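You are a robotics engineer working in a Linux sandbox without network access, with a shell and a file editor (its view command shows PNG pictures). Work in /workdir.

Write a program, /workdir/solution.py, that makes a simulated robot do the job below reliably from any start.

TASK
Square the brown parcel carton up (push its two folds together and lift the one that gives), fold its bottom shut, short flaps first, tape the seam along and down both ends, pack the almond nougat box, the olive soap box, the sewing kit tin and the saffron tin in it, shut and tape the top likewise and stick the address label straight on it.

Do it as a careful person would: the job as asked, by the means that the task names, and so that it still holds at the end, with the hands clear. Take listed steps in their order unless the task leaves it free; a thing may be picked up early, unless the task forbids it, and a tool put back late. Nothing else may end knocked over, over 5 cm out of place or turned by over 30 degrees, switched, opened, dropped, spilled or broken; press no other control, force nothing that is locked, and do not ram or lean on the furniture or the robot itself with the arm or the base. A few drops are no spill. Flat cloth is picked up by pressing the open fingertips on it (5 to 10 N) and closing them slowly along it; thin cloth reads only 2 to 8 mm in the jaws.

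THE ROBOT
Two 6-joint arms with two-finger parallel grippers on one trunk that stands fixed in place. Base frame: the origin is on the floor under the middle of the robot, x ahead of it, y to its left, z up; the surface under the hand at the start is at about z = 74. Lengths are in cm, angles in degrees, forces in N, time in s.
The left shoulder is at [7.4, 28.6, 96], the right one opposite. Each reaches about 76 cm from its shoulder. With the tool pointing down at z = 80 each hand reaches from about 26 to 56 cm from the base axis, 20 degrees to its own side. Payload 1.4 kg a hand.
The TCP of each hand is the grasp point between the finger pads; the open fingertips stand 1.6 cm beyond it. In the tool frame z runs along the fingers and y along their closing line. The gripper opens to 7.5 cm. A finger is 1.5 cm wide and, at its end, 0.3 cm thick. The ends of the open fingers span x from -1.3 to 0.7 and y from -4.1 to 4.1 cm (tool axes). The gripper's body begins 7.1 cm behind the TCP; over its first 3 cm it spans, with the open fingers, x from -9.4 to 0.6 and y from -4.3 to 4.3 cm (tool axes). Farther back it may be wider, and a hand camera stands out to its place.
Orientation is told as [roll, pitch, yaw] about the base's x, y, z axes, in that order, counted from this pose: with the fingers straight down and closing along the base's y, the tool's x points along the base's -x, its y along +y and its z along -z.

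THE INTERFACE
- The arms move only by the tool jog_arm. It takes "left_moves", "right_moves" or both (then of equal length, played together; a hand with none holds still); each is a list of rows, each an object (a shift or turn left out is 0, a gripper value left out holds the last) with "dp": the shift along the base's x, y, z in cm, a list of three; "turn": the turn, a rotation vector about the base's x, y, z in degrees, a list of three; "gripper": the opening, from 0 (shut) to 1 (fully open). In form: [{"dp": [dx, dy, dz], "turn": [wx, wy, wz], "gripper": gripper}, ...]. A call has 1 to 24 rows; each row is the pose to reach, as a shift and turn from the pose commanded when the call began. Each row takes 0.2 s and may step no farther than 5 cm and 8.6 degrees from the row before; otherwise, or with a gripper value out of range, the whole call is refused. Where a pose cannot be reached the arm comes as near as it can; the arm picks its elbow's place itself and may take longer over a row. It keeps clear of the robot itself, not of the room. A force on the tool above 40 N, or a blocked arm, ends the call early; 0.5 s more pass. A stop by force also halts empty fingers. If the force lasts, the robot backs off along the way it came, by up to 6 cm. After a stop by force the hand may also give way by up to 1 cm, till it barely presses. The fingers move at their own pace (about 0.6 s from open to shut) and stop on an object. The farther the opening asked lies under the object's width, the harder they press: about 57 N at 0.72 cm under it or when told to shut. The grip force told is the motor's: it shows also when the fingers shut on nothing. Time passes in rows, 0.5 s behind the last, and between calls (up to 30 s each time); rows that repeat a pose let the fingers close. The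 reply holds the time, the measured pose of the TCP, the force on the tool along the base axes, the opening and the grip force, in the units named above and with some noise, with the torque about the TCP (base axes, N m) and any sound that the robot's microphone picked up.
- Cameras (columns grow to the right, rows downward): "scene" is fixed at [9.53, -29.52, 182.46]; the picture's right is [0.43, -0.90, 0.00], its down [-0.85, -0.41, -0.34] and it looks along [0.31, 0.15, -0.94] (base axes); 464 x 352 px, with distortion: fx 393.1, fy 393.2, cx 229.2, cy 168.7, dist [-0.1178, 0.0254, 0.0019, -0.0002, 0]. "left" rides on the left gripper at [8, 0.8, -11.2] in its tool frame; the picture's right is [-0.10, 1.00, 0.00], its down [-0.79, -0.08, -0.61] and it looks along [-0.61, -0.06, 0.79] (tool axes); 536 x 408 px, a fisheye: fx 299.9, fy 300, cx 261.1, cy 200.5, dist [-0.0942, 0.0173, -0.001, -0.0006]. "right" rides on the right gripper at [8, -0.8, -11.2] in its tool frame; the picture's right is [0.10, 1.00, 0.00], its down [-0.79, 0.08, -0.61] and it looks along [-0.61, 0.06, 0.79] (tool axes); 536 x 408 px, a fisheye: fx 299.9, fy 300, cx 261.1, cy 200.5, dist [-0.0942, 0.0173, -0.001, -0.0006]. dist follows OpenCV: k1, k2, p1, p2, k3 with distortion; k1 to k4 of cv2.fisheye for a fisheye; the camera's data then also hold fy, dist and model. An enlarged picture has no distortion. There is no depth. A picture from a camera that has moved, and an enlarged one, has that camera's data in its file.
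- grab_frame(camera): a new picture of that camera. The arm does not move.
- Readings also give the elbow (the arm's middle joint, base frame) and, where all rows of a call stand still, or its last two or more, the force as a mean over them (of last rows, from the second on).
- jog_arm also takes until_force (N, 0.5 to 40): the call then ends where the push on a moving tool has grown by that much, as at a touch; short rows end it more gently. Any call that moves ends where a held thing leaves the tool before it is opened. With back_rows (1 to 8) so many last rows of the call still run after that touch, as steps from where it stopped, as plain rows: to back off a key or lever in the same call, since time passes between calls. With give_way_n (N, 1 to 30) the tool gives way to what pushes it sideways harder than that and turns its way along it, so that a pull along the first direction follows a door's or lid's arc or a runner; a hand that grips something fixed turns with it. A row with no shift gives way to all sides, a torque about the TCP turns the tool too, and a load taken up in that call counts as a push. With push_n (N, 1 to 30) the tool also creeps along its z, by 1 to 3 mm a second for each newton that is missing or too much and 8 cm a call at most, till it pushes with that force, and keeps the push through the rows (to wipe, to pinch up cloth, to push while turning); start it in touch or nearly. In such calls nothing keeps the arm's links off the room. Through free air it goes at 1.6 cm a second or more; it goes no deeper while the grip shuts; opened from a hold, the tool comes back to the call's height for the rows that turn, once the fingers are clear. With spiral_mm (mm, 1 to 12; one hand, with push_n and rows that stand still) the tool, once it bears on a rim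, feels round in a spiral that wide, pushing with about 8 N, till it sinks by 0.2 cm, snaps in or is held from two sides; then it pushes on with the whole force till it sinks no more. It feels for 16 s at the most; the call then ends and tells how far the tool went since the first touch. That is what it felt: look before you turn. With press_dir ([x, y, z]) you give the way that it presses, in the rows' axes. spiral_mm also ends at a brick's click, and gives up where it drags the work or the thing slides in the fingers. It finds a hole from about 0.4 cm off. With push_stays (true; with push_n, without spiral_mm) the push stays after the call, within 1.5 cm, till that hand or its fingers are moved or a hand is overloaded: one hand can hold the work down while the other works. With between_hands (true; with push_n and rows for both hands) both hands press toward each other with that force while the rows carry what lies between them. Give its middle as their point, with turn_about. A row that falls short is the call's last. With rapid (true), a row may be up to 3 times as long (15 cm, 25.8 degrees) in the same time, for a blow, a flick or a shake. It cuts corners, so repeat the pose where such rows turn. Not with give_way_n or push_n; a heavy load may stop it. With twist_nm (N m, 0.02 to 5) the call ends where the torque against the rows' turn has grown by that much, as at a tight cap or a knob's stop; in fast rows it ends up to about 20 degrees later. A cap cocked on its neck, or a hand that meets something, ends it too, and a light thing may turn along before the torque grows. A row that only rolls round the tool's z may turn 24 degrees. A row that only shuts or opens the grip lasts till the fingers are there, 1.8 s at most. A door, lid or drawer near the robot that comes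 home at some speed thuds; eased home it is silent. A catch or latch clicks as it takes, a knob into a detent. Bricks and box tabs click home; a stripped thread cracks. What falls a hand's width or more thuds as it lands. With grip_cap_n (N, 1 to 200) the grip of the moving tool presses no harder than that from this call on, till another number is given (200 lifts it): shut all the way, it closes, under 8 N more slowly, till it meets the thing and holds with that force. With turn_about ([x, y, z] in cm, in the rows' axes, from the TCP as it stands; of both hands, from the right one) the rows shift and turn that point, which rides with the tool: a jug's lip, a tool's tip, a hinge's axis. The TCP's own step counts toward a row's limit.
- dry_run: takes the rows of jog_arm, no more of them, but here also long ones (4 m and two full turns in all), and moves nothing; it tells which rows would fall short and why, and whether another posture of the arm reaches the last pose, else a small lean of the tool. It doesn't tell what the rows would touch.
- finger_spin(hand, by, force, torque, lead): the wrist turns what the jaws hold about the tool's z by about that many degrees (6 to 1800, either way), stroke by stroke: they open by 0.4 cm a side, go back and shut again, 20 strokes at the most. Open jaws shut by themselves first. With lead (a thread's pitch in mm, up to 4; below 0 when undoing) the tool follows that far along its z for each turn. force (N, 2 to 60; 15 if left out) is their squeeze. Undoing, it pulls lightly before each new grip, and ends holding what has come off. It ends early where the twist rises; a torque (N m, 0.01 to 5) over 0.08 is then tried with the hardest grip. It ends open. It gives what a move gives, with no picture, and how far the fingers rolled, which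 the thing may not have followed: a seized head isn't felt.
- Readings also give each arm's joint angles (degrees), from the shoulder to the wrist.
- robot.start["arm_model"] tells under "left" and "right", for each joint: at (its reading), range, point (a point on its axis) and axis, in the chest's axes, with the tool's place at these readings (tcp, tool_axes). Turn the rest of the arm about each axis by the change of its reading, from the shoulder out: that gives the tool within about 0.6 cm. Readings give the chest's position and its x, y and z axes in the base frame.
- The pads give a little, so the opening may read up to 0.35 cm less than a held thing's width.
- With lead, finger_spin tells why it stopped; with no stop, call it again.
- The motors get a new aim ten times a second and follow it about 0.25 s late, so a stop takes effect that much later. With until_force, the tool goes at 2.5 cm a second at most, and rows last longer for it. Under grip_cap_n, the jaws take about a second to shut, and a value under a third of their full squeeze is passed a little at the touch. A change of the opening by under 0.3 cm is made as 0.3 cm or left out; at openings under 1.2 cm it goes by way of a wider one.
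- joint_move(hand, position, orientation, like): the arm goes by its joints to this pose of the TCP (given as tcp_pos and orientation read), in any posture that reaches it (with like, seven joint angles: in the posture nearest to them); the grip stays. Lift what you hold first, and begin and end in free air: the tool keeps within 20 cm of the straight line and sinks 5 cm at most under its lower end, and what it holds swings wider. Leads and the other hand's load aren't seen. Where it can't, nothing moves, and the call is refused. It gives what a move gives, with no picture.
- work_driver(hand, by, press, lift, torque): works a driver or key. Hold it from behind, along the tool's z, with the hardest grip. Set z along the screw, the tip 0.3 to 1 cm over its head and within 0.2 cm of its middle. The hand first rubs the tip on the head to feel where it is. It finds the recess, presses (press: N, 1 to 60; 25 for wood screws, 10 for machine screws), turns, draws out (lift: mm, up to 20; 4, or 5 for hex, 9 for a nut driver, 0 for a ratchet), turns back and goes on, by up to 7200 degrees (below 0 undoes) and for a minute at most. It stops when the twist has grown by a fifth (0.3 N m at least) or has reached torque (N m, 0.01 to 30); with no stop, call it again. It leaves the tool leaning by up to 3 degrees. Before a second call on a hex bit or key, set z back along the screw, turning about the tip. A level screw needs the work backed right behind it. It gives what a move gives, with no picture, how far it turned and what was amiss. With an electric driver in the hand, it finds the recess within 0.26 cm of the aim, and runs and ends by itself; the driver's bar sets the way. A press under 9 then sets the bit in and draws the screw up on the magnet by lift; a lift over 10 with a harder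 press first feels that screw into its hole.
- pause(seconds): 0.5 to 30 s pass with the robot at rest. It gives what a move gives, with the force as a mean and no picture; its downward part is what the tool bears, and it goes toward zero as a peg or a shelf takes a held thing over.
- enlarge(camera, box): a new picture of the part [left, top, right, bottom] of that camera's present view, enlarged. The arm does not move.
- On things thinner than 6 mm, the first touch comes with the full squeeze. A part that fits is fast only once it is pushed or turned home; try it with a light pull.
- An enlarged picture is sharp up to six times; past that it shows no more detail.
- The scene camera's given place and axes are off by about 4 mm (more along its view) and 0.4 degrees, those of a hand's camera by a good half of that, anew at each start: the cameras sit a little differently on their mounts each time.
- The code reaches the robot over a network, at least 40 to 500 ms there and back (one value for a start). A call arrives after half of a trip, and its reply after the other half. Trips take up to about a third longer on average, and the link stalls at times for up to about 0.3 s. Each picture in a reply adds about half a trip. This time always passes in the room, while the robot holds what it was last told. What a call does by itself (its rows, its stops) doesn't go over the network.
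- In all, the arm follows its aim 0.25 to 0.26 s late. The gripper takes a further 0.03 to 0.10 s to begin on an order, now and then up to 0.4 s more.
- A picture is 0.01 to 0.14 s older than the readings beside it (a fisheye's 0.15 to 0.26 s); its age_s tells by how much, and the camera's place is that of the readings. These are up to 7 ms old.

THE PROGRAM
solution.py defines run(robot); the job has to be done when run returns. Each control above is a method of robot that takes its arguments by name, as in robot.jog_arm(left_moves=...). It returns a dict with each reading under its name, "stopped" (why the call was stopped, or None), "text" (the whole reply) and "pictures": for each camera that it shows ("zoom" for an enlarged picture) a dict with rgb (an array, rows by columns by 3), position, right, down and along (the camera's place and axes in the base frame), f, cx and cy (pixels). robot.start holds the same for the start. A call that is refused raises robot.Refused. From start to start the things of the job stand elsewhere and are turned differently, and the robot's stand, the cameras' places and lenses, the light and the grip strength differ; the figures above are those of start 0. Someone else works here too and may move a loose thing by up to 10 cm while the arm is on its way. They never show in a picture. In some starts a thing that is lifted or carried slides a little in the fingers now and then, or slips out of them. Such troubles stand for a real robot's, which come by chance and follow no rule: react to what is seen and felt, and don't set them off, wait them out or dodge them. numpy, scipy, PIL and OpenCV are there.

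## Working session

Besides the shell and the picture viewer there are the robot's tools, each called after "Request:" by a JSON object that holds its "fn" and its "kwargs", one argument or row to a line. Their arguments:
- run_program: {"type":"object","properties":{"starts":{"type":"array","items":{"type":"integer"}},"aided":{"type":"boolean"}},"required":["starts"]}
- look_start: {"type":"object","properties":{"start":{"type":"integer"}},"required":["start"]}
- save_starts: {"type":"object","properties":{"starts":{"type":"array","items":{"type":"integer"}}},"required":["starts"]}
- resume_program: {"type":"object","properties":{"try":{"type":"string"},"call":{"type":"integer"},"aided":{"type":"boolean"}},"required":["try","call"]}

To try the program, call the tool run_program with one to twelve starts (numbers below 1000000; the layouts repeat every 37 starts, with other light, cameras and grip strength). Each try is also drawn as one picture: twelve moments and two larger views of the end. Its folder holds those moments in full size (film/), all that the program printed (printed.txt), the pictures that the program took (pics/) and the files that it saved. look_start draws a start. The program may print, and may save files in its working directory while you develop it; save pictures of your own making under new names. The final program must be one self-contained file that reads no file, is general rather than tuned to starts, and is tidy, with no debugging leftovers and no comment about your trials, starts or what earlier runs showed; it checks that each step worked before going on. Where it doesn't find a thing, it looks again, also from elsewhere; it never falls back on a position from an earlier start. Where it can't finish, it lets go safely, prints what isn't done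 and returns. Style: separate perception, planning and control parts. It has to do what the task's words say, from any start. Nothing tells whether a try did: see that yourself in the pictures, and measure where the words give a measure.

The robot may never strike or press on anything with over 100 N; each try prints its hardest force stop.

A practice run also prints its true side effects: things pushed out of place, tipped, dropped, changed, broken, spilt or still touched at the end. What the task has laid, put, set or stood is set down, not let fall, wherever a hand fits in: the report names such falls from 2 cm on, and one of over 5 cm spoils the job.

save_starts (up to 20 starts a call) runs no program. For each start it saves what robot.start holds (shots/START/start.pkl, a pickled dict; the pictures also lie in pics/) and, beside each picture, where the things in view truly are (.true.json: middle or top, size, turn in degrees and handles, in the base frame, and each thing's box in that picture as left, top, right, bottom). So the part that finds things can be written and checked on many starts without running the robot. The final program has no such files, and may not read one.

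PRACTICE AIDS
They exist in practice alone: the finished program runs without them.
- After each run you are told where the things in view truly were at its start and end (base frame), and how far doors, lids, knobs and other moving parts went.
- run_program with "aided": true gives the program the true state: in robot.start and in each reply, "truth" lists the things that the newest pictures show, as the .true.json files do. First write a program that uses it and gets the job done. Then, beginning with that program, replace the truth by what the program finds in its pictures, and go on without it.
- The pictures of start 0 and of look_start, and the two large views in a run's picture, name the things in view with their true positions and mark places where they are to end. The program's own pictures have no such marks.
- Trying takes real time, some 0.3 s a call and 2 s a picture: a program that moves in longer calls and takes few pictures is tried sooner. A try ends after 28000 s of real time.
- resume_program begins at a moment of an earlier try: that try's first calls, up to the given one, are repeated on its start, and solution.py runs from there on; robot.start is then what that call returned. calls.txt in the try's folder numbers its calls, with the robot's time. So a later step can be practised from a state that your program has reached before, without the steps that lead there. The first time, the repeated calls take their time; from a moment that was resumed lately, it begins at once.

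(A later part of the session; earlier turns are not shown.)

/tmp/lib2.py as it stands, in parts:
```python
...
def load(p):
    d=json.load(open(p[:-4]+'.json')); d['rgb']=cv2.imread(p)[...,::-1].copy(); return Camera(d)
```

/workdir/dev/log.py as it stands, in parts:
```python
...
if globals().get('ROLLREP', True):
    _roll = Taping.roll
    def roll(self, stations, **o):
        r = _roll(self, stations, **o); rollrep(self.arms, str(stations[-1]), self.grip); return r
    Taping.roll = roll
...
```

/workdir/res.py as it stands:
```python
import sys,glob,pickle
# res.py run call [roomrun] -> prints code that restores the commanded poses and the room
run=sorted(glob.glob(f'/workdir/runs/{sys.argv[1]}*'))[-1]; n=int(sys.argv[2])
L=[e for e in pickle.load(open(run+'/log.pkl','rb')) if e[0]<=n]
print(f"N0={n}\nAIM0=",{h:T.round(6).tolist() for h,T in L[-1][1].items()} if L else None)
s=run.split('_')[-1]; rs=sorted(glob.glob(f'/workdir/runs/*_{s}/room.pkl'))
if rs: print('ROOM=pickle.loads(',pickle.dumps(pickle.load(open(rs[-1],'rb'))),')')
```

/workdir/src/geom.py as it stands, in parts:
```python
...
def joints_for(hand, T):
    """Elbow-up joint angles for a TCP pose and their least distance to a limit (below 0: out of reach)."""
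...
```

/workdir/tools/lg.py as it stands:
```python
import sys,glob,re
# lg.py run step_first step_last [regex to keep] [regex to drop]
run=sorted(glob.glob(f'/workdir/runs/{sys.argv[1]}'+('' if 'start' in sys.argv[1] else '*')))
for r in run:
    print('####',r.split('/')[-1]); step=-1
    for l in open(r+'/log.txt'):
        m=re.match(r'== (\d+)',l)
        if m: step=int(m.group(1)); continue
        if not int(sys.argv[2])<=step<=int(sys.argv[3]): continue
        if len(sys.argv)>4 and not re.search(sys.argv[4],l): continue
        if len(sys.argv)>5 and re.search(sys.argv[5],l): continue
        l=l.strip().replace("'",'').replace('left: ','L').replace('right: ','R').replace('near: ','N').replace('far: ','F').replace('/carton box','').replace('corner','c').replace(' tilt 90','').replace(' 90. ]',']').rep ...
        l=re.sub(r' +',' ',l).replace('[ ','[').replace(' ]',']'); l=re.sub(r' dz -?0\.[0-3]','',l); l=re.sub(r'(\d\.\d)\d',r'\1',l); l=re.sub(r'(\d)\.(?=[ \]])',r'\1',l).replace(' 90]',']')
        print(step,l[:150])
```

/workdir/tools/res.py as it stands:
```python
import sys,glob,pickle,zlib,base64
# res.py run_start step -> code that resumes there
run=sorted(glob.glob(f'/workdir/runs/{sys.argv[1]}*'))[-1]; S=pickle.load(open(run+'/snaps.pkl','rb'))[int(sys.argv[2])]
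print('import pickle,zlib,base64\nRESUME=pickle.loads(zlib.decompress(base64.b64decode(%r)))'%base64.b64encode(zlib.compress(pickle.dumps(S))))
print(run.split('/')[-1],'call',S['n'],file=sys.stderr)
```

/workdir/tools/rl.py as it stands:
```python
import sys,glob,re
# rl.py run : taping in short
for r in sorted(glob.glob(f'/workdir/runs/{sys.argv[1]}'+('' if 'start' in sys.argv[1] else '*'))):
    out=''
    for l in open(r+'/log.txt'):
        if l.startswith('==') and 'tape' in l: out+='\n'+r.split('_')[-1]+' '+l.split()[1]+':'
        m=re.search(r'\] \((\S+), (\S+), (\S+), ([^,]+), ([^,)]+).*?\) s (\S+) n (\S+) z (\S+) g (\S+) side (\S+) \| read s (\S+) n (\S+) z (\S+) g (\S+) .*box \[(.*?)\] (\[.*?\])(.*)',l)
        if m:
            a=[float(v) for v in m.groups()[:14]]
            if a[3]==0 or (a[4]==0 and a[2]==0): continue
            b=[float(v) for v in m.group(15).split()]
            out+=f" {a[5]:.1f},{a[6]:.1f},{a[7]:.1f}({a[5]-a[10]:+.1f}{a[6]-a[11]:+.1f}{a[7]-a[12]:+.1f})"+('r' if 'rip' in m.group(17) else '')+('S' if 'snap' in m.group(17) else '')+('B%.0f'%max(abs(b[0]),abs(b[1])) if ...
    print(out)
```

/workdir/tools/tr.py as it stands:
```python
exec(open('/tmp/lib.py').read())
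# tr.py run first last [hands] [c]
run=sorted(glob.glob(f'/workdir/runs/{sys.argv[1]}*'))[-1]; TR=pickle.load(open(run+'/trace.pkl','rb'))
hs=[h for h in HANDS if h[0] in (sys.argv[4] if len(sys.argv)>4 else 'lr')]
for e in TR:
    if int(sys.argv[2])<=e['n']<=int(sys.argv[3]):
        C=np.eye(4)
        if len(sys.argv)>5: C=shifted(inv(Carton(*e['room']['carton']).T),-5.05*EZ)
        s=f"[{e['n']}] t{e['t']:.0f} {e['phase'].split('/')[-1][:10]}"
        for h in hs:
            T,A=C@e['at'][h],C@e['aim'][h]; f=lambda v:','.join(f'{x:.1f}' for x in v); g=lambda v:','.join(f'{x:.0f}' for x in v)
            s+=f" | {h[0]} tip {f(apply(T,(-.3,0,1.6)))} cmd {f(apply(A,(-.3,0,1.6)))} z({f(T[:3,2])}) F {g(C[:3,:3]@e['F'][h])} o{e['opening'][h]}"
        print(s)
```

```bash
cd /workdir; sed -i 's/^    _roll = Taping.roll/    _roll = Taping.roll/; s/rollrep(self.arms, str(stations\[-1\]), self.grip)/rollrep(self.arms, str(tuple(round(float(v), 1) for v in stations[-1])), self.grip)/' dev/log.py; sed -i 's/    for l in open(r+.\/log.txt.):/    for l in open(r+"\/log.txt"):\n        l=re.sub(r"np.float64\\((.*?)\\)",r"\\1",l)/' tools/rl.py; python3 tools/rl.py 133 | grep -v '^$' | cut -c1-470; python3 tools/tr.py 133_start54 48 56 l c; python3 tools/tr.py 133_start31 77 99 r c
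```

```text
start2 3: -14.9,-1.4,2.6(+1.0-1.0-0.8) -15.9,-0.4,-4.8(+0.0+0.0+0.0) -16.2,0.0,-4.9(-0.2-0.2+0.1) -13.7,-0.1,-5.2(-0.6+0.1-0.2)r -13.6,0.2,-0.6(-0.8+0.1-0.2)r -13.6,0.0,-0.7(-0.8+0.3+0.4)r -11.2,0.2,1.4(-0.5+0.2+0.6)r -4.0,0.6,1.2(-0.5+0.7+1.0)r 2.5,0.4,1.3(-0.3+0.6+1.2)r 9.0,-0.3,1.3(+0.2+0.3+1.5)r 13.3,0.0,0.3(+1.4-0.1+0.6)r 16.3,0.6,1.3(+0.6-0.3-0.1)r 16.5,0.8,-3.0(+0.4-0.3-0.1)r 16.2,-0.1,-3.5(+0.4-0.1-0.1)r 13.7,-0.8,-5.1(+1.2-0.2-0.1)r 17.9,0.3,8.9(+1.6-0.1+0.
start2 10:
start22 3: -16.8,1.1,3.3(-1.0+1.1+0.2) -16.0,-0.2,-5.0(-0.1-0.3+0.2) -13.7,-0.8,-5.4(-1.0-0.2-0.2)r -13.6,-0.6,-0.8(-0.7-0.2-0.1)r -11.0,-0.3,1.1(+0.1-0.3+0.0)r -3.8,-0.2,1.1(-0.1-1.0-0.5)r 1.8,-0.9,1.1(-0.4-0.9-0.5)r 7.4,-0.4,1.1(-0.8+0.1-0.5)r 9.9,-0.4,1.1(-0.7+0.0-0.5)r 10.8,-0.4,1.1(-0.8+0.0+0.0)r 15.3,0.3,-3.7(-0.7-0.3-0.1)r 15.4,-0.0,-3.8(-0.8-0.2-0.1)r 13.6,-0.4,-5.5(+0.0-0.1-0.2)r 16.4,0.1,7.7(-0.4-0.3-0.3)rS
start31 3: -15.5,-0.3,2.9(+0.4-0.2-0.7) -16.0,-0.3,-4.8(-0.1-0.1+0.1) -16.1,-0.3,-5.3(-0.3-0.3+0.1) -16.4,-0.1,-5.3(-0.4-0.4-0.1) -13.7,-0.4,-4.5(-4.4+0.7-0.1)B4 -13.5,-0.9,0.2(-4.2+0.2-0.3)B5
start33 3: -13.8,-0.3,2.0(+2.0+0.0-0.9) -15.8,0.0,-5.5(-0.1+0.1-0.3) -16.0,0.1,-5.5(-0.2+0.0-0.2) -13.6,-0.1,-5.8(-0.6+0.1-0.4) -13.7,-0.1,-1.4(-0.9+0.0-0.5)r -13.5,0.1,-0.6(-1.0+0.2+0.6)r -11.2,0.2,1.2(-0.8+0.3+0.8)r -4.6,0.4,1.1(-0.9+0.6+1.4)r 2.1,-0.0,1.2(-0.7+0.5+1.8)r 9.3,-1.2,1.1(+0.4-0.6+2.2)r 12.1,-0.2,1.2(+0.6-0.1+2.2)r 15.8,0.8,1.6(+0.5-0.4+0.5)r 16.1,1.1,-2.4(+0.4-0.2+0.5)r 16.5,-0.3,-3.2(+0.7-0.3+0.5)r 13.8,-0.1,-3.2(+1.2-0.6+0.4)rS 17.8,-0.2,9.2(+1.5+0.
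start35 3: -16.2,0.3,2.8(-0.2+0.3-0.2) -16.1,0.4,-5.0(+0.1+0.2+0.1) -13.6,-0.4,-5.3(-0.7+0.1+0.0)r -13.6,-0.1,-1.2(-0.7+0.2-0.1)r -11.5,0.3,1.0(-0.1+0.1+0.3)r -3.9,0.4,1.1(+0.0+0.0+0.3)r 2.4,0.1,1.1(-0.1+0.2+0.1)r 8.2,0.3,1.1(-0.3+0.7+0.1)r 10.7,-0.0,1.1(-0.2+0.1+0.1)r 15.6,0.7,1.4(+0.2+0.2+0.0)r 15.5,0.8,-3.1(-0.1+0.3-0.1)r 15.7,0.3,-3.6(+0.1+0.2-0.2)r 13.6,0.2,-5.2(+0.7+0.5-0.2)r 16.1,-0.2,8.0(-0.1-0.3-0.9)rS
start35 10: -16.0,0.3,2.9(-0.1+0.3-0.1)rS -16.2,0.1,-5.4(+0.0+0.0-0.1)rS -13.7,-0.8,-5.9(-0.7-0.2-0.4)rS -13.6,-0.5,-1.0(-0.7-0.2-0.3)rS -11.7,-0.3,0.9(-0.2-0.1+0.2)rS -3.7,-0.0,0.9(-0.1-0.2+0.2)rS 2.3,0.0,0.9(-0.1+0.0+0.0)rS 8.2,0.1,0.8(-0.3+0.4+0.1)rS 11.0,-0.3,0.8(-0.2+0.0+0.1)rS 15.2,0.7,1.1(-0.3+0.0-0.2)rS 15.2,0.6,-3.4(-0.2+0.1-0.2)rS 15.1,-0.2,-3.8(-0.2+0.1-0.3)rS 15.2,-0.1,-3.7(+0.0+0.1-0.3)rS 13.6,-0.7,-4.6(+0.7+0.1-0.5)rS 16.7,0.2,8.1(+0.6-0.8-0.4)rS
start36 3: -18.7,-1.3,2.9(-2.9-0.9+0.0)B2 -18.9,-0.7,-5.6(-2.9-0.3-0.1)B2 -18.9,-0.1,-5.7(-2.8-0.2+0.0)B2 -13.8,-1.3,-5.3(-4.1+0.0-0.1)B3 -13.6,-0.6,-0.3(-3.9+0.3-0.2)B4
start44 3: -17.2,0.3,2.9(-1.0+0.0+0.1) -16.2,-0.1,-4.9(+0.1-0.2+0.3) -13.6,-0.6,-5.4(-0.6+0.0-0.1)r -13.6,-0.6,-0.9(-0.7-0.3+0.1)r -12.3,0.1,1.0(+0.0-0.4+0.2)r -4.0,-0.0,1.1(+0.0-0.8-0.2)r 1.8,0.5,1.2(-0.3+0.4-0.3)r 7.4,0.5,1.2(-0.8+1.2-0.1)r 9.9,-0.1,1.3(-0.8+0.2+0.1)r 15.0,0.7,1.2(-0.4+0.4+0.0)r 14.9,0.9,-2.9(-0.8+0.5+0.2)r 15.1,0.4,-3.4(-0.6+0.3+0.0)r 13.6,0.1,-5.3(+0.5+0.4-0.2)r 16.1,-0.4,8.3(+0.0-0.6-0.4)rS
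start44 10: -17.0,-0.2,3.0(-0.9-0.2-0.1)rS -16.5,-0.3,-5.0(-0.1-0.1+0.2)rS -16.2,0.0,-5.1(+0.0-0.3+0.2)rS -13.6,-0.2,-5.4(-0.6-0.1+0.0)rS -13.6,-0.2,-1.1(-0.7-0.3-0.2)rS -11.4,-0.2,1.1(+0.1-0.3+0.2)rS -3.5,-0.2,0.9(+0.1-0.5-0.1)rS 2.0,0.6,0.8(-0.2+0.2-0.7)rS 7.8,0.5,0.8(-0.5+1.0-0.5)rS 10.3,-0.1,0.8(-0.7+0.1-0.4)rS 14.8,0.6,1.0(-0.7+0.3-0.3)rS 14.5,-0.0,-2.9(-0.8+0.1-0.2)rS 13.7,-0.4,-4.6(+0.4+0.0-0.8)rS 16.0,-0.4,7.9(-0.1-1.0-0.9)rS
start47 3: -16.8,0.9,4.0(-1.2+0.5+0.6) -16.0,0.1,-4.8(+0.1+0.0+0.2) -13.6,-0.5,-5.2(-0.6-0.1+0.0)r -13.7,-0.3,-0.8(-0.8-0.2-0.1)r -11.0,-0.2,1.1(+0.0-0.2-0.1)r -3.8,0.1,1.1(-0.2-0.4-0.7)r 1.6,0.2,1.1(-0.7+0.0-0.8)r 7.2,0.1,1.1(-0.9+0.9-0.5)r 10.0,0.2,1.1(-0.9+0.7-0.4)r 13.8,1.4,1.4(-0.5+0.8-0.1)r 14.8,1.1,-2.8(-0.9+0.7-0.1)r 14.8,1.0,-3.0(-0.9+0.9+0.1)r 13.6,0.9,-4.7(+0.1+0.8+0.0)r 15.7,-0.6,8.4(-0.5-0.4-0.5)rS
start47 10: -17.2,1.1,3.9(-1.1+0.6+0.8)rS -16.2,0.3,-5.0(+0.0-0.1+0.1)rS -13.7,-0.5,-5.3(-0.6-0.3-0.1)rS -13.6,-0.2,-0.9(-0.7-0.2-0.1)rS -11.2,-0.4,0.9(+0.1-0.4+0.0)rS -3.7,0.0,0.9(-0.1-0.6-0.6)rS 1.3,0.2,0.8(-0.7-0.3-1.1)rS 6.3,-0.2,0.9(-1.8+0.9-0.5)rS 9.1,-0.0,0.9(-1.6+0.6-0.3)rS 14.3,1.5,1.1(-1.4+0.8-0.2)rS 14.2,1.4,-3.3(-1.6+0.6-0.2)rS 14.2,0.7,-3.9(-1.5+0.7-0.4)rS 13.7,0.9,-5.3(-0.8+0.7-0.3)rS 15.1,-0.5,7.6(-1.1-0.5-1.1)rS
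start53 3: -16.2,0.0,3.1(-0.2-0.2+0.1) -16.0,-0.1,-5.1(+0.0-0.1+0.1) -16.2,-0.1,-5.5(-0.2-0.2+0.0) -13.6,-0.4,-5.6(-0.7+0.0-0.2) -13.6,-0.1,-1.3(-0.7+0.0-0.3)r -11.5,0.0,1.1(-0.1-0.2+0.1)r -4.0,0.4,1.2(-0.1-0.2+0.0)r 1.9,0.4,1.1(-0.5+0.3+0.0)r 7.9,-0.3,1.1(-0.4+0.2+0.0)r 10.5,-0.1,1.0(-0.4+0.2-0.1)r 15.2,0.6,1.2(-0.2+0.2-0.1)r 15.5,1.0,-3.0(-0.3+0.4+0.0)r 15.3,0.4,-3.5(-0.3+0.4+0.0)r 13.6,0.3,-5.0(+0.9+0.7-0.1)r 16.4,0.4,8.5(+0.2+0.0-0.2)rS
start54 3: -17.2,0.5,3.3(-1.1+0.5+0.2) -16.6,-0.1,-4.8(-0.4-0.3+0.0) -9.3,-2.1,-4.5(-0.6-0.2+0.3) -7.6,-1.8,0.1(+1.0+0.0+0.1)
start9 3: -15.9,0.2,2.5(+0.0+0.2-0.5) -15.9,-0.0,-5.1(+0.1-0.1+0.1) -13.6,-1.0,-5.7(-0.7-0.2-0.2) -13.6,-0.7,-1.2(-0.8-0.2-0.3)r -11.6,-0.3,1.0(-0.3-0.4+0.2)r -4.3,0.2,1.1(-0.3-0.2+0.4)r 2.1,-0.4,1.1(-0.3-0.3+0.4)r 8.3,-0.9,1.1(+0.0-0.6+0.4)r 10.8,-0.1,1.2(+0.0+0.1+0.4)r 15.9,0.4,1.1(+0.3+0.0-0.1)r 15.9,0.6,-3.2(+0.1+0.1-0.1)r 15.9,0.0,-3.6(+0.2-0.1-0.2)r 13.5,0.0,-5.0(+0.7+0.2+0.0)r 16.9,0.3,8.4(+0.7+0.0-0.2)rS
start9 10: -15.8,-0.1,2.3(+0.0+0.0-0.6)rS -15.7,0.0,-5.5(+0.1+0.0+0.0)rS -15.9,0.4,-5.2(+0.1+0.1+0.2)rS -13.6,-0.5,-5.6(-0.6-0.1-0.2)rS -13.6,-0.3,-1.2(-0.7-0.1-0.1)rS -11.7,-0.3,0.9(-0.2-0.2+0.4)rS -4.0,-0.1,0.8(-0.3-0.3+0.4)rS 1.9,-0.1,0.9(-0.5-0.1+0.2)rS 8.1,-1.1,0.9(-0.4-0.6+0.3)rS 10.6,-0.2,0.8(-0.4-0.1+0.2)rS 14.9,0.4,1.1(-0.3-0.2-0.2)rS 15.3,0.6,-3.5(-0.3-0.2-0.4)rS 15.2,-0.1,-4.0(-0.4-0.1-0.4)rS 13.6,-0.3,-5.5(+0.3-0.2-0.5)rS 16.4,-0.2,7.6(+0.1-0.2-1.0)rS
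[49] t145 travel | l tip -10.5,12.3,7.6 cmd -10.5,12.2,7.3 z(1.0,0.0,-0.0) F -0,1,1 o3.96
[50] t147 twist_in | l tip -4.8,12.2,7.5 cmd -4.5,12.2,7.3 z(1.0,0.0,0.0) F -2,-0,0 o3.96
[51] t148 twist_in | l tip -4.6,12.2,7.3 cmd -4.5,12.2,7.3 z(1.0,0.0,-0.0) F -1,-0,2 o0.0
[52] t154 twist_in | l tip -4.8,7.0,3.8 cmd -4.8,6.9,3.2 z(1.0,0.0,-0.0) F 0,1,1 o0.0
[53] t156 twist_in | l tip -4.6,8.7,6.0 cmd -4.5,8.9,6.5 z(1.0,0.0,-0.0) F 0,-0,-1 o0.0
[54] t157 twist_in | l tip -4.5,8.7,6.1 cmd -4.5,8.9,6.5 z(1.0,0.0,-0.0) F -0,-0,-1 o2.51
[55] t158 twist_in | l tip -10.3,8.9,6.2 cmd -10.5,8.9,6.5 z(1.0,0.0,-0.0) F 2,1,-1 o2.51
[56] t164 travel | l tip -42.0,1.6,14.0 cmd -42.1,1.6,14.2 z(0.3,0.4,-0.9) F 1,0,-1 o2.51
[79] t235 travel | r tip 8.5,-1.1,10.8 cmd 8.7,-1.2,10.6 z(0.0,0.3,-0.9) F -2,-7,-6 o4.0
[80] t237 twist_in | r tip 8.8,0.8,5.3 cmd 8.7,0.8,4.9 z(0.0,0.3,-0.9) F 1,2,3 o4.0
[81] t239 twist_in | r tip 8.8,0.8,5.0 cmd 8.7,0.8,4.9 z(0.0,0.3,-0.9) F 0,1,2 o0.28
[82] t244 twist_in | r tip 5.5,0.6,3.9 cmd 5.3,0.4,2.6 z(0.7,0.3,-0.6) F 1,1,3 o0.28
[83] t246 twist_in | r tip 6.8,0.4,4.5 cmd 6.4,0.8,4.3 z(0.5,0.3,-0.8) F -1,-0,1 o0.28
[84] t248 twist_in | r tip 6.6,0.6,4.5 cmd 6.4,0.8,4.3 z(0.5,0.3,-0.8) F -0,1,0 o2.46
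[85] t249 twist_in | r tip 3.6,-1.1,8.8 cmd 3.6,-1.2,9.2 z(0.5,0.3,-0.8) F 2,-4,-2 o2.46
[87] t257 travel | r tip 25.5,-43.1,12.3 cmd 25.4,-43.1,12.2 z(0.5,0.0,-0.9) F 1,1,2 o2.46
[91] t271 travel | r tip -8.7,-12.5,9.3 cmd -8.7,-12.6,9.1 z(0.0,0.9,-0.3) F -1,-0,2 o3.96
[92] t273 twist_in | r tip -8.7,-6.8,7.7 cmd -8.7,-6.9,7.1 z(0.0,0.9,-0.3) F -0,0,2 o3.96
[93] t275 twist_in | r tip -8.7,-6.9,7.3 cmd -8.7,-6.9,7.1 z(-0.0,0.9,-0.3) F -0,0,0 o0.0
[94] t280 twist_in | r tip -3.8,-8.1,2.2 cmd -3.6,-8.1,1.8 z(-0.3,0.9,-0.3) F -2,-1,2 o0.0
[95] t282 twist_in | r tip -5.3,-7.1,6.1 cmd -5.3,-6.9,6.2 z(-0.2,0.9,-0.3) F 0,-1,-0 o0.0
[96] t284 twist_in | r tip -5.3,-7.0,6.0 cmd -5.3,-6.9,6.2 z(-0.2,0.9,-0.3) F 1,-1,-1 o2.5
[97] t285 twist_in | r tip -4.3,-12.4,8.2 cmd -4.3,-12.6,8.0 z(-0.2,0.9,-0.3) F 1,3,1 o2.5
[99] t292 travel | r tip 30.9,-39.9,12.2 cmd 30.8,-40.0,12.2 z(0.5,0.1,-0.9) F -0,0,-0 o2.5
```

```bash
cd /workdir; python3 tools/lg.py 133_start53 3 5 'box \[[0-9]+\.[0-9]+ .*moved|moved|STOP' | cut -c1-150; python3 tools/lg.py 133 4 4 . | grep -v '^4 .*route' | cut -c1-110 | awk '/####/{printf "\n%s",$2; next}{printf " | %s",$0}' | sed 's/| 4 \[[0-9]*\]/|/g; s/{[^}]*}//g' | cut -c1-500; echo; python3 tools/tr.py 133_start22 232 238 r
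```

```text
#### 133_start53
3 [112] gun [45.6 31.1 76.9] moved [0 0]
3 [189] tape_seam [42.5 3.2 -47.5] moved [0.3 0.2 -1.5] c 88.5 {N90,L93,R101,F90}
4 [202] lay_down [45.6 -1.4 -63.3] moved [-0.9 -4.7 -39.6] c 88.5 dz 5.3 {N-1,R100,L93} {}
4 [213] stand_at [48.4 8.0 -91.0] moved [6.5 3.1 -45] c 88.5 dz 4.0 {R0,N1,F90} {}
4 [224] stand_at [47.6 8.2 -95.2] moved [7.2 4.7 -50.8] c 88.5 dz 4.0 {R0,N1,F90} {}
4 [236] stand_at [48.8 9.5 -94.4] moved [8.3 6 -50] c 88.5 dz 4.0 {R0,N2,F90} {}
4 [248] stand_at [49.8 11 -94.1] moved [9.4 7.5 -49.6] c 88.5 dz 4.0 {R0,N2,F90} {}
4 [258] slide [40.4 10.0 31.4 0] moved [-1.5 5.1 77.5] c 88.5 tilt 0 dz 5.3 {F-1,R0} {F90,R98}
4 [266] slide [47.2 10.1 -38.4 0] moved [5.2 5.2 7.5] c 88.5 tilt 0 dz 2.5 {R1,F0} {R98}
5 [268] almond nougat box [37.7 -38 75.3] moved [0 0]
5 STOP 269 pack/pack stopped in row 7 (right hand): the force on the tool passed its limit at 40 N (the readings are from after the

133_start2 | lay_down [46.3 0.7 -22.9 0] moved [1 -0.7 0.3] c 90.2 tilt 0   | stand_at [41.1 1.1 -49.4] moved [-0.9 -0.8 -0.5] c 90 dz -0.5  
133_start22 | lay_down [45.2 -2.5 -24.7 0] moved [1.4 -0.4 -2.9] c 87.7 tilt 0   | stand_at [40.0 -0.6 -40.3] moved [0.1 -1.6 5.7] c 87.7 dz -0.5   | slide [40.1 1.1 -45.4] moved [0.1 0.1 0.6] c 90 dz -0.5  
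133_start31
133_start33 | lay_down [49.4 -7.2 -28.6 0] moved [4.4 -0.6 0] c 90 tilt 0 dz 1.5   | stand_at [48.1 -6.8 -28.6 0] moved [-1.3 0.4 0] c 90 tilt 0 dz 1.7   | stand_at [48.0 -6.7 -28.6 0] moved [-0 0.1 0] c 90 tilt 0 dz 1.6   | stand_at [47.6 -6.5 -28.6 0] moved [-0.4 0.2 0] c 90 tilt 0 dz 1.7   | stand_at [47.6 -6.4 -28.6 0] moved [-0 0.2 0] c 90 tilt 0 dz 1.7   | 4 FAILED 243 Traceback (most recent call last): | 4 File "solution.py",line 1847,in run | 4 step(arms,eyes); arms.dump() | 4 ~~~~^^^^^^
133_start35 | lay_down [48.2 2.8 -26.8 0] moved [0.6 -0.2 -1.7] c 88.3 tilt 0   | stand_at [43.5 2.5 -48.6] moved [0.5 0.5 0.3] c 88.3 dz -0.4  
133_start36
133_start41
133_start44 | lay_down [46.7 2.2 -24.7 0] moved [0.4 -0.1 -1.8] c 87.7 tilt 0   | stand_at [42.3 1.8 -48.2] moved [0.3 -0.2 0.8] c 87.7 dz -0.4  
133_start47 | lay_down [47.5 1.3 -24.2 0] moved [1.2 -0.8 -0.7] c 87.7 tilt 0   | stand_at [42.4 1.2 -46.2] moved [0.4 -0.7 2.8] c 87.7 dz -0.5  
133_start53 | lay_down [45.6 -1.4 -63.3] moved [-0.9 -4.7 -39.6] c 88.5 dz 5.3   | stand_at [48.4 8.0 -91.0] moved [6.5 3.1 -45] c 88.5 dz 4.0   | stand_at [47.6 8.2 -95.2] moved [7.2 4.7 -50.8] c 88.5 dz 4.0   | stand_at [48.8 9.5 -94.4] moved [8.3 6 -50] c 88.5 dz 4.0   | stand_at [49.8 11 -94.1] moved [9.4 7.5 -49.6] c 88.5 dz 4.0   | slide [40.4 10.0 31.4 0] moved [-1.5 5.1 77.5] c 88.5 tilt 0 dz 5.3   | slide [47.2 10.1 -38.4 0] moved [5.2 5.2 7.5] c 88.5 tilt 0 dz 2.5  
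133_start54
133_start9 | lay_down [48.3 -5.1 -26.0 0] moved [2.2 -1.4 0] c 90 tilt 0   | stand_at [41.2 -4.9 -56.8] moved [-0.8 -2 -1.8] c 90 dz -0.5  

[232] t578 travel | r tip 18.8,-50.9,104.4 cmd 18.6,-50.9,104.8 z(0.3,-0.4,-0.9) F 1,0,-2 o0.0
[235] t581 travel | r tip 21.6,-51.4,81.1 cmd 21.5,-51.4,80.9 z(-0.2,-0.1,-1.0) F -0,0,1 o7.5
[237] t584 pack | r tip 21.6,-51.5,74.8 cmd 21.5,-51.4,74.4 z(-0.2,-0.1,-1.0) F 0,0,4 o7.5
[238] t587 pack | r tip 21.5,-51.6,74.9 cmd 21.5,-51.4,74.4 z(-0.2,-0.1,-1.0) F 0,-1,5 o5.94
```

View /workdir/runs/133_start53/film.png

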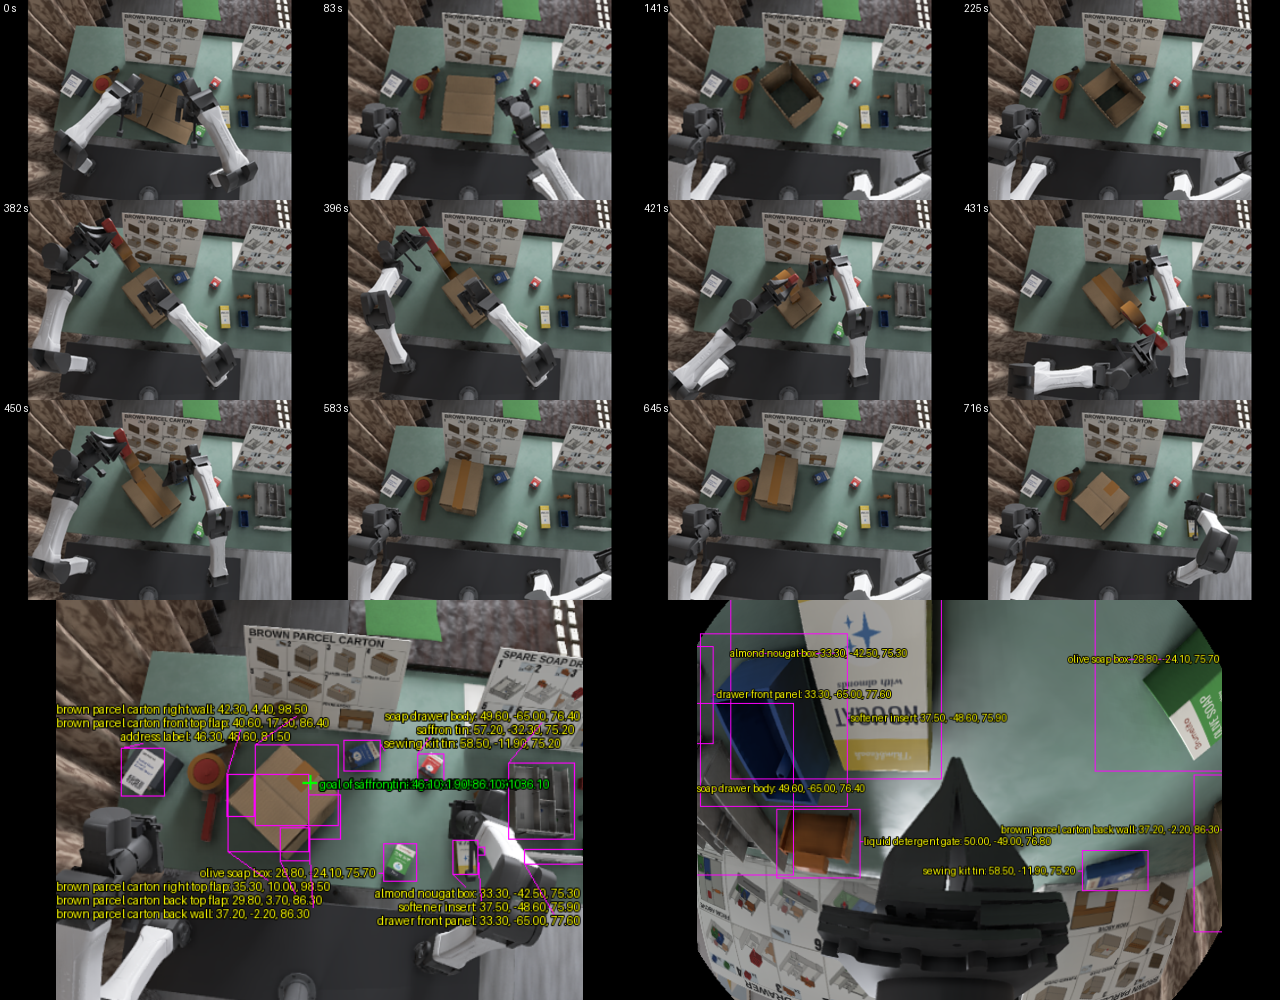

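```bash
cd /workdir; python3 tools/tr.py 133_start53 193 200 lr | cut -c1-210; echo; python3 tools/tr.py 133_start44 193 202 lr | grep lay_d | cut -c1-210; echo; python3 tools/tr.py 133_start2 358 364 l; echo;  python3 tools/tr.py 133_start33 182 191 l; echo; python3 tools/tr.py 133_start47 119 125 l; python3 tools/tr.py 133_start47 420 425 l
```

```text
[195] t507 travel | l tip 51.2,17.7,88.2 cmd 51.1,17.7,88.0 z(0.0,-0.9,-0.4) F 1,-0,0 o0.0 | r tip 26.8,-2.7,88.0 cmd 26.7,-2.6,87.8 z(0.5,0.7,-0.6) F -0,0,1 o0.0
[196] t510 lay_down | l tip 48.3,15.0,88.4 cmd 44.5,12.0,89.6 z(0.0,-0.9,-0.4) F 12,9,-0 o0.0 | r tip 29.4,-0.1,89.1 cmd 34.0,1.7,95.9 z(0.5,0.7,-0.5) F -11,-10,-2 o0.0
[197] t515 lay_down | l tip 48.8,9.6,96.6 cmd 48.8,9.7,96.9 z(0.0,-0.9,-0.3) F 3,2,-1 o0.0 | r tip 42.5,-5.2,98.5 cmd 42.6,-5.2,98.4 z(0.3,0.8,-0.4) F -1,0,-1 o0.0
[198] t518 lay_down | l tip 48.7,9.4,92.8 cmd 48.6,9.7,90.0 z(0.0,-1.0,-0.3) F -0,-0,7 o0.0 | r tip 43.2,-5.0,92.9 cmd 43.0,-5.1,92.1 z(0.4,0.8,-0.4) F -0,0,1 o0.0
[199] t520 lay_down | l tip 53.9,17.1,88.8 cmd 54.1,17.3,88.3 z(0.2,-0.9,-0.4) F -3,-0,0 o0.0 | r tip 42.8,-9.4,93.1 cmd 40.4,-10.9,88.1 z(0.4,0.8,-0.4) F 3,3,8 o0.0
[200] t526 travel | l tip 25.2,28.9,106.9 cmd 25.1,29.0,106.8 z(0.5,-0.0,-0.9) F 1,0,0 o0.0 | r tip 18.7,-50.9,104.5 cmd 18.6,-50.9,104.8 z(0.3,-0.4,-0.9) F -1,-0,-1 o0.0

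[198] t543 lay_down | l tip 47.7,14.5,87.9 cmd 42.9,10.9,90.1 z(0.0,-0.8,-0.6) F 5,7,-0 o0.0 | r tip 29.2,-1.9,88.3 cmd 34.6,-0.0,94.2 z(0.3,0.8,-0.5) F -11,-10,0 o0.0
[199] t547 lay_down | l tip 52.3,12.9,95.1 cmd 47.9,8.4,97.3 z(0.2,-0.8,-0.5) F 6,11,-1 o0.0 | r tip 40.3,-8.4,95.2 cmd 42.1,-6.2,97.6 z(0.1,0.8,-0.5) F -7,-11,-1 o0.0
[200] t550 lay_down | l tip 52.4,13.1,89.2 cmd 47.8,8.4,90.4 z(0.2,-0.8,-0.5) F 8,13,1 o0.0 | r tip 41.0,-8.6,89.2 cmd 42.4,-6.1,91.3 z(0.1,0.8,-0.5) F -4,-11,2 o0.0
[201] t552 lay_down | l tip 53.6,16.5,88.3 cmd 53.7,16.6,88.3 z(0.2,-0.8,-0.6) F -3,-1,-0 o0.0 | r tip 40.0,-11.8,87.9 cmd 39.9,-11.9,88.1 z(0.1,0.8,-0.6) F 2,0,0 o0.0


[182] t415 return_gun | l tip 45.9,29.7,104.8 cmd 46.8,29.8,106.2 z(0.5,-0.0,-0.9) F -0,-0,-4 o2.18
[183] t420 return_gun | l tip 46.2,29.8,96.4 cmd 48.4,29.8,100.3 z(0.9,-0.0,-0.5) F 0,-0,-3 o2.18
[184] t422 return_gun | l tip 41.4,29.6,96.6 cmd 38.7,29.8,93.5 z(0.7,-0.0,-0.7) F -1,-0,2 o2.2
[185] t425 return_gun | l tip 44.5,27.7,92.8 cmd 44.5,27.7,92.8 z(0.6,-0.1,-0.8) F -3,1,1 o2.24
[186] t427 return_gun | l tip 43.7,28.4,92.3 cmd 44.5,27.7,92.8 z(0.6,-0.1,-0.8) F -0,1,1 o5.54
[187] t429 return_gun | l tip 27.3,30.5,82.7 cmd 28.2,29.8,83.3 z(-0.0,0.0,-1.0) F -2,0,1 o5.54
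[188] t432 travel | l tip 24.1,29.6,105.9 cmd 25.1,29.0,106.8 z(0.5,0.0,-0.9) F 0,1,-1 o5.54
[189] t433 true_up | l tip 24.8,29.1,106.8 cmd 25.1,29.0,106.8 z(0.5,0.0,-0.9) F 0,0,0 o5.54

[119] t351 take_gun | l tip 32.1,30.4,75.4 cmd 32.1,30.5,75.3 z(0.0,0.0,-1.0) F 0,0,0 o2.21
[120] t355 take_gun | l tip 38.8,30.4,97.0 cmd 40.4,30.5,98.8 z(0.5,-0.0,-0.9) F 2,-0,-3 o2.21
[122] t363 take_gun | l tip 56.3,30.5,111.3 cmd 56.3,30.5,111.3 z(1.0,0.0,0.3) F 1,1,-2 o2.21
[123] t364 take_gun | l tip 56.3,30.6,111.0 cmd 56.3,30.5,111.3 z(1.0,0.0,0.3) F 2,0,-3 o2.18
[124] t369 travel | l tip 56.0,15.4,130.6 cmd 55.2,15.5,130.2 z(0.7,-0.7,0.3) F 0,1,-5 o2.18
[125] t370 true_up | l tip 56.1,15.1,126.4 cmd 55.2,15.5,130.2 z(0.7,-0.7,0.2) F 2,1,-5 o2.18
[420] t1034 tape_seam | l tip 52.4,11.7,117.7 cmd 52.3,11.9,121.7 z(0.7,-0.7,-0.0) F -2,0,-6 o2.18
[421] t1039 travel | l tip 52.4,11.7,117.7 cmd 52.3,11.9,121.7 z(0.7,-0.7,-0.0) F -2,0,-5 o2.18
[422] t1043 travel | l tip 53.9,30.0,109.7 cmd 53.7,30.0,114.4 z(1.0,-0.0,0.1) F 0,-1,-4 o2.18
[423] t1046 travel | l tip 53.6,30.2,109.3 cmd 53.5,30.2,114.0 z(1.0,-0.0,0.1) F -0,0,-3 o2.18
[424] t1048 travel | l tip 53.7,30.4,108.9 cmd 53.6,30.4,113.6 z(1.0,0.0,0.1) F 0,-0,-2 o2.18
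```

```bash
cd /workdir; ls runs/133_start47/film | tr '\n' ' '; grep -n -E "^ *(12[0-6]|42[0-4])\b" runs/133_start47/calls.txt | cut -c1-150; cat > /tmp/q.py <<'EOF'
exec(open('/tmp/lib.py').read())
for run,ns in (('133_start47',(120,122,123,124,125,420,422,423,424)),('133_start44',range(118,128)),('133_start9',range(125,140))):
    TR=pickle.load(open(f'/workdir/runs/{run}/trace.pkl','rb'))
    for e in TR:
        if e['n'] in ns and ('gun' in e['phase'] or 'travel' in e['phase']):
            qa=joints_for('left',e['at']['left'])[0]; qc=joints_for('left',e['aim']['left'])[0]
            print(run[4:],e['n'],e['phase'][-18:],qa.round(0),(qc-qa).round(1),e['F']['left'].round(0),e['opening']['left'])
EOF
python3 /tmp/q.py; python3 tools/tr.py 133_start2 340 380 l | tail -8; tail -12 runs/133_start2/log.txt | cut -c1-160 | head -4
```

```text
00_0s.png 01_169s.png 02_401s.png 03_438s.png 04_684s.png 05_757s.png 06_976s.png 07_990s.png 08_1005s.png 09_1014s.png 10_1024s.png 11_1048s.png 120:120 355.2 s jog_arm
121:121 360.7 s jog_arm
122:122 362.7 s jog_arm
123:123 364.2 s jog_arm
124:124 368.8 s jog_arm
125:125 370.1 s jog_arm
126:126 377.4 s jog_arm
420:420 1034.4 s jog_arm
421:421 1039.2 s jog_arm
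422:422 1043.4 s jog_arm
423:423 1045.7 s jog_arm
424:424 1047.9 s jog_arm
start47 120 tape_seam/take_gun [ -1.  -5. 110.  48.  89.  -1.] [-0.  -1.9 -0.5 -3.4  0.3 -0.3] [ 2. -0. -3.] 2.21
start47 122 tape_seam/take_gun [ -1.   4. 135. -65.  89.   1.] [0. 0. 0. 0. 0. 0.] [ 1.  1. -2.] 2.21
start47 123 tape_seam/take_gun [ -1.   5. 135. -66.  89.   2.] [ 0.1 -0.4 -0.2  0.4  0.2 -0.2] [ 2.  0. -3.] 2.18
start47 124 tape_seam/travel [  2.   7.  88. -27.  51.  19.] [-0.2 -1.9  0.1  4.8 -1.8 -6.3] [ 0.  1. -5.] 2.18
start47 125 travel/true_up [  2.   7.  89. -18.  48.  14.] [-0.1 -1.8 -0.7 -4.7  1.2 -0.8] [ 2.  1. -5.] 2.18
start47 422 return_gun/travel [ -1.  -6. 135. -45.  88.   1.] [-0.  -1.3 -1.4 -5.7 -0.  -0.3] [ 0. -1. -4.] 2.18
start47 423 return_gun/travel [ -1.  -6. 136. -45.  89.   1.] [ 0.  -1.3 -1.4 -5.7 -0.  -0.3] [-0.  0. -3.] 2.18
start47 424 return_gun/travel [ -1.  -6. 136. -45.  89.   1.] [-0.  -1.3 -1.3 -5.6 -0.  -0.3] [ 0. -0. -2.] 2.18
start44 118 tape_seam/take_gun [  8.  38. 104.  38.  90.   8.] [ 0.1  0.2  0.2 -0.  -0.3  0.1] [-1.  1.  2.] 5.44
start44 119 tape_seam/take_gun [  8.  38. 104.  37.  91.   8.] [ 0.1  0.1 -0.3  0.2 -0.5 -0.3] [-0.  0.  0.] 2.21
start44 120 tape_seam/take_gun [ 9.  7. 98. 48. 94.  8.] [ 0.2 -1.8 -0.5 -3.1  0.9 -0.5] [ 2. -1. -3.] 2.18
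start44 122 tape_seam/take_gun [ 10.   4. 133. -74.  99.  -4.] [-0.2 -1.3 -1.9 -6.8 -0.9 -0.9] [-2.  0. -3.] 2.21
start44 123 tape_seam/take_gun [ 10.   4. 133. -74.  99.  -4.] [-0.1 -1.3 -1.8 -6.7 -0.8 -0.9] [-1. -0. -5.] 2.18
start44 124 tape_seam/travel [  2.   6.  90. -18.  49.  14.] [-0.2 -1.  -2.2 -4.5 -0.1 -0.3] [-7.  1. -9.] 2.18
start44 126 tape_seam/travel [  2.   6.  90. -18.  49.  14.] [-0.1 -1.1 -1.9 -4.6 -0.1 -0.3] [-2. -1. -4.] 2.18
start9 127 park/travel [  5. -32. 106.  76.  92.   3.] [-0.3 -0.1 -0.1  0.6  0.3  0.2] [1. 0. 1.] 0.0
start9 130 hover/travel [ 17.  29. 100.  50.  90.  15.] [ 0.2  0.5 -0.3 -0.  -0.1  0.1] [1. 1. 0.] 5.53
start9 132 tape_seam/take_gun [ 17.  37. 105.  37.  90.  15.] [ 0.   0.6 -0.  -0.2 -0.2 -0.1] [1. 0. 1.] 5.53
start9 133 tape_seam/take_gun [ 17.  38. 105.  37.  90.  15.] [ 0.1  0.1  0.1 -0.1 -0.  -0.2] [2. 1. 0.] 2.2
start9 134 tape_seam/take_gun [18.  7. 98. 48. 97. 15.] [ 0.3 -1.4 -1.1 -2.4  1.4 -0.4] [ 4. -2. -2.] 2.2
start9 136 tape_seam/take_gun [ 18.   7. 130. -74. 105.  -7.] [-0.1 -1.2 -1.7 -6.5 -1.3 -0.7] [-2. -0. -4.] 2.2
start9 137 tape_seam/take_gun [ 19.   7. 130. -74. 105.  -7.] [-0.2 -1.1 -1.5 -6.5 -1.3 -0.7] [-0.  0. -4.] 2.17
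start9 138 tape_seam/travel [ 11.  13.  81. -16.  51.  13.] [-0.3 -1.2 -1.9 -4.5  0.2 -0.4] [-7.  1. -9.] 2.17
  SHORT 363 tape_seam/take_gun left  row 9 (row 9: joint 6 at its end (1 is at the shoulder); short by 0.4 cm and 5.0 degrees)
FAILED 364 Traceback (most recent call last):
  File "solution.py", line 1847, in run
    step(arms, eyes); arms.dump()
```

```bash
cd /workdir; cat tools/m.py; python3 tools/m.py 133_start47 2 620 'film/11*' 'film/10*' 2>&1 | tail -1
```

```text
import sys,glob
from PIL import Image
# m.py run cols width names...
run=sorted(glob.glob(f'/workdir/runs/{sys.argv[1]}*'))[-1]; cols=int(sys.argv[2]); w=int(sys.argv[3]); h=int(w*.76)
F=[]
for n in sys.argv[4:]:
    pat,_,sl=n.partition('@'); L=sorted(glob.glob(f'{run}/{pat}' if '/' in pat else f'{run}/pics/*{pat}*.png'))
    F+= L if not sl else ([L[int(sl)]] if ':' not in sl else L[slice(*[int(v) if v else None for v in sl.split(':')])])
W=Image.new('RGB',(w*cols,h*((len(F)+cols-1)//cols)))
for k,f in enumerate(F): W.paste(Image.open(f).convert('RGB').resize((w,h),Image.LANCZOS),(w*(k%cols),h*(k//cols)))
W.save('/workdir/v/m.png'); print([f.split('/')[-1] for f in F])
['11_1048s.png', '10_1024s.png']
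```

View /workdir/v/m.png

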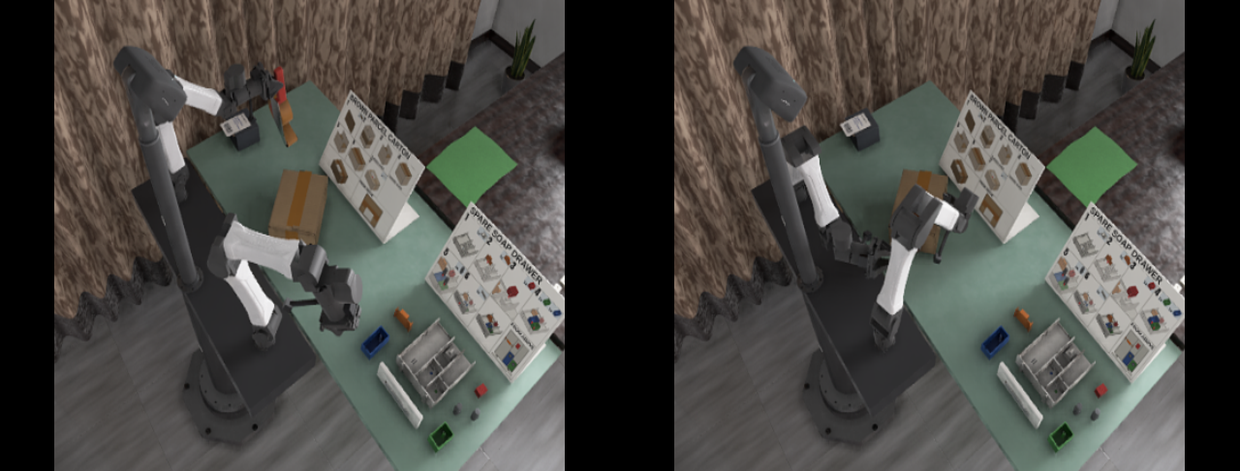

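```bash
cd /workdir; sed -i "s|run=sorted(glob.glob(f'/workdir/runs/{sys.argv\[1\]}\*'))\[-1\]|run=sorted(glob.glob(f'/workdir/runs/{sys.argv[1]}'+('' if 'start' in sys.argv[1] else '*')))[-1]|" tools/tr.py tools/m.py tools/res.py; python3 tools/tr.py 133_start33 178 185 l; python3 tools/tr.py 133_start53 176 185 l | grep return_gun;  python3 tools/tr.py 133_start2 356 364 l; python3 tools/lg.py 133_start2 10 10 . | head -3;  python3 tools/lg.py 133_start33 3 3 'grip' | head -8; python3 tools/m.py 133_start33 3 420 'film/*@7:10'
```

```text
[178] t404 travel | l tip 55.7,10.7,121.5 cmd 55.0,11.2,126.0 z(0.7,-0.7,0.2) F -2,0,-5 o2.18
[179] t407 travel | l tip 53.6,29.6,114.7 cmd 52.6,29.8,119.7 z(1.0,-0.0,0.3) F 2,-1,-4 o2.18
[180] t408 return_gun | l tip 53.5,29.7,114.9 cmd 52.6,29.8,119.7 z(1.0,-0.0,0.3) F 2,0,-4 o2.2
[181] t413 return_gun | l tip 45.9,29.7,104.8 cmd 46.8,29.8,106.2 z(0.5,-0.0,-0.9) F -1,-1,-5 o2.2
[182] t415 return_gun | l tip 45.9,29.7,104.8 cmd 46.8,29.8,106.2 z(0.5,-0.0,-0.9) F -0,-0,-4 o2.18
[183] t420 return_gun | l tip 46.2,29.8,96.4 cmd 48.4,29.8,100.3 z(0.9,-0.0,-0.5) F 0,-0,-3 o2.18
[184] t422 return_gun | l tip 41.4,29.6,96.6 cmd 38.7,29.8,93.5 z(0.7,-0.0,-0.7) F -1,-0,2 o2.2
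[185] t425 return_gun | l tip 44.5,27.7,92.8 cmd 44.5,27.7,92.8 z(0.6,-0.1,-0.8) F -3,1,1 o2.24
[179] t463 return_gun | l tip 53.5,29.6,114.5 cmd 52.6,29.8,119.7 z(1.0,-0.0,0.3) F 1,0,-4 o2.18
[180] t469 return_gun | l tip 46.4,29.7,105.1 cmd 46.8,29.8,106.2 z(0.5,-0.0,-0.9) F -2,-0,-6 o2.18
[181] t470 return_gun | l tip 46.4,29.7,105.1 cmd 46.8,29.8,106.2 z(0.5,-0.0,-0.9) F -2,0,-6 o2.18
[182] t476 return_gun | l tip 53.7,29.0,98.9 cmd 54.6,29.1,100.4 z(0.9,-0.0,-0.4) F 0,-0,-0 o2.18
[183] t479 return_gun | l tip 48.2,29.0,98.0 cmd 44.8,29.4,93.5 z(0.8,-0.0,-0.6) F -0,0,6 o2.22
[184] t484 return_gun | l tip 34.9,29.1,75.8 cmd 34.3,29.8,75.3 z(0.0,-0.0,-1.0) F 1,-2,4 o2.18
[185] t486 return_gun | l tip 35.0,29.0,75.8 cmd 34.3,29.8,75.3 z(0.0,-0.0,-1.0) F 0,0,-1 o5.48
[357] t952 travel | l tip 36.0,34.2,82.4 cmd 35.9,34.5,82.4 z(-0.0,0.0,-1.0) F -1,-1,-1 o5.52
[358] t954 true_up | l tip 37.3,37.5,82.5 cmd 37.3,37.5,82.4 z(0.0,0.0,-1.0) F -0,-0,1 o5.52
[360] t956 take_gun | l tip 37.5,36.8,77.8 cmd 37.3,37.5,75.4 z(0.0,-0.1,-1.0) F -4,0,17 o5.54
[361] t962 take_gun | l tip 35.7,35.2,77.7 cmd 37.3,37.5,75.4 z(-0.0,-0.1,-1.0) F -6,1,19 o0.08
[362] t967 take_gun | l tip 42.2,37.8,98.1 cmd 41.9,37.7,98.2 z(0.1,0.1,-1.0) F -1,2,-2 o0.02
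[363] t969 take_gun | l tip 45.4,38.0,105.9 cmd 45.4,38.0,105.9 z(0.3,0.2,-1.0) F 1,1,1 o0.02
[364] t971 take_gun | l tip 45.4,38.0,105.9 cmd 45.4,38.0,105.9 z(0.3,0.2,-1.0) F 0,-1,1 o0.02
#### 133_start2
10 [355] gun [27.4 36.1 77] moved [17 177]
10 [359] gun [27.4 36.1 77] moved [0 0]
#### 133_start33
3 [124] grip [-7.2 0.0 1.7] [-0.5 -13.3 -4.5] 2.1
3 [129] grip [-9.2 1.0 1.4] [-0.6 -14 -4.9] 2.1
3 [152] grip [-7.7 0.6 1.6] [-0.5 -12.6 -4.3] 2.1
3 [157] grip [-6.7 -0.2 1.6] [-0.2 -12 -2.2] 2.1
3 [162] grip [-6.6 -1.4 1.6] [0.1 -14.2 0.7] 2.1
['07_387s.png', '08_458s.png', '09_524s.png']
```

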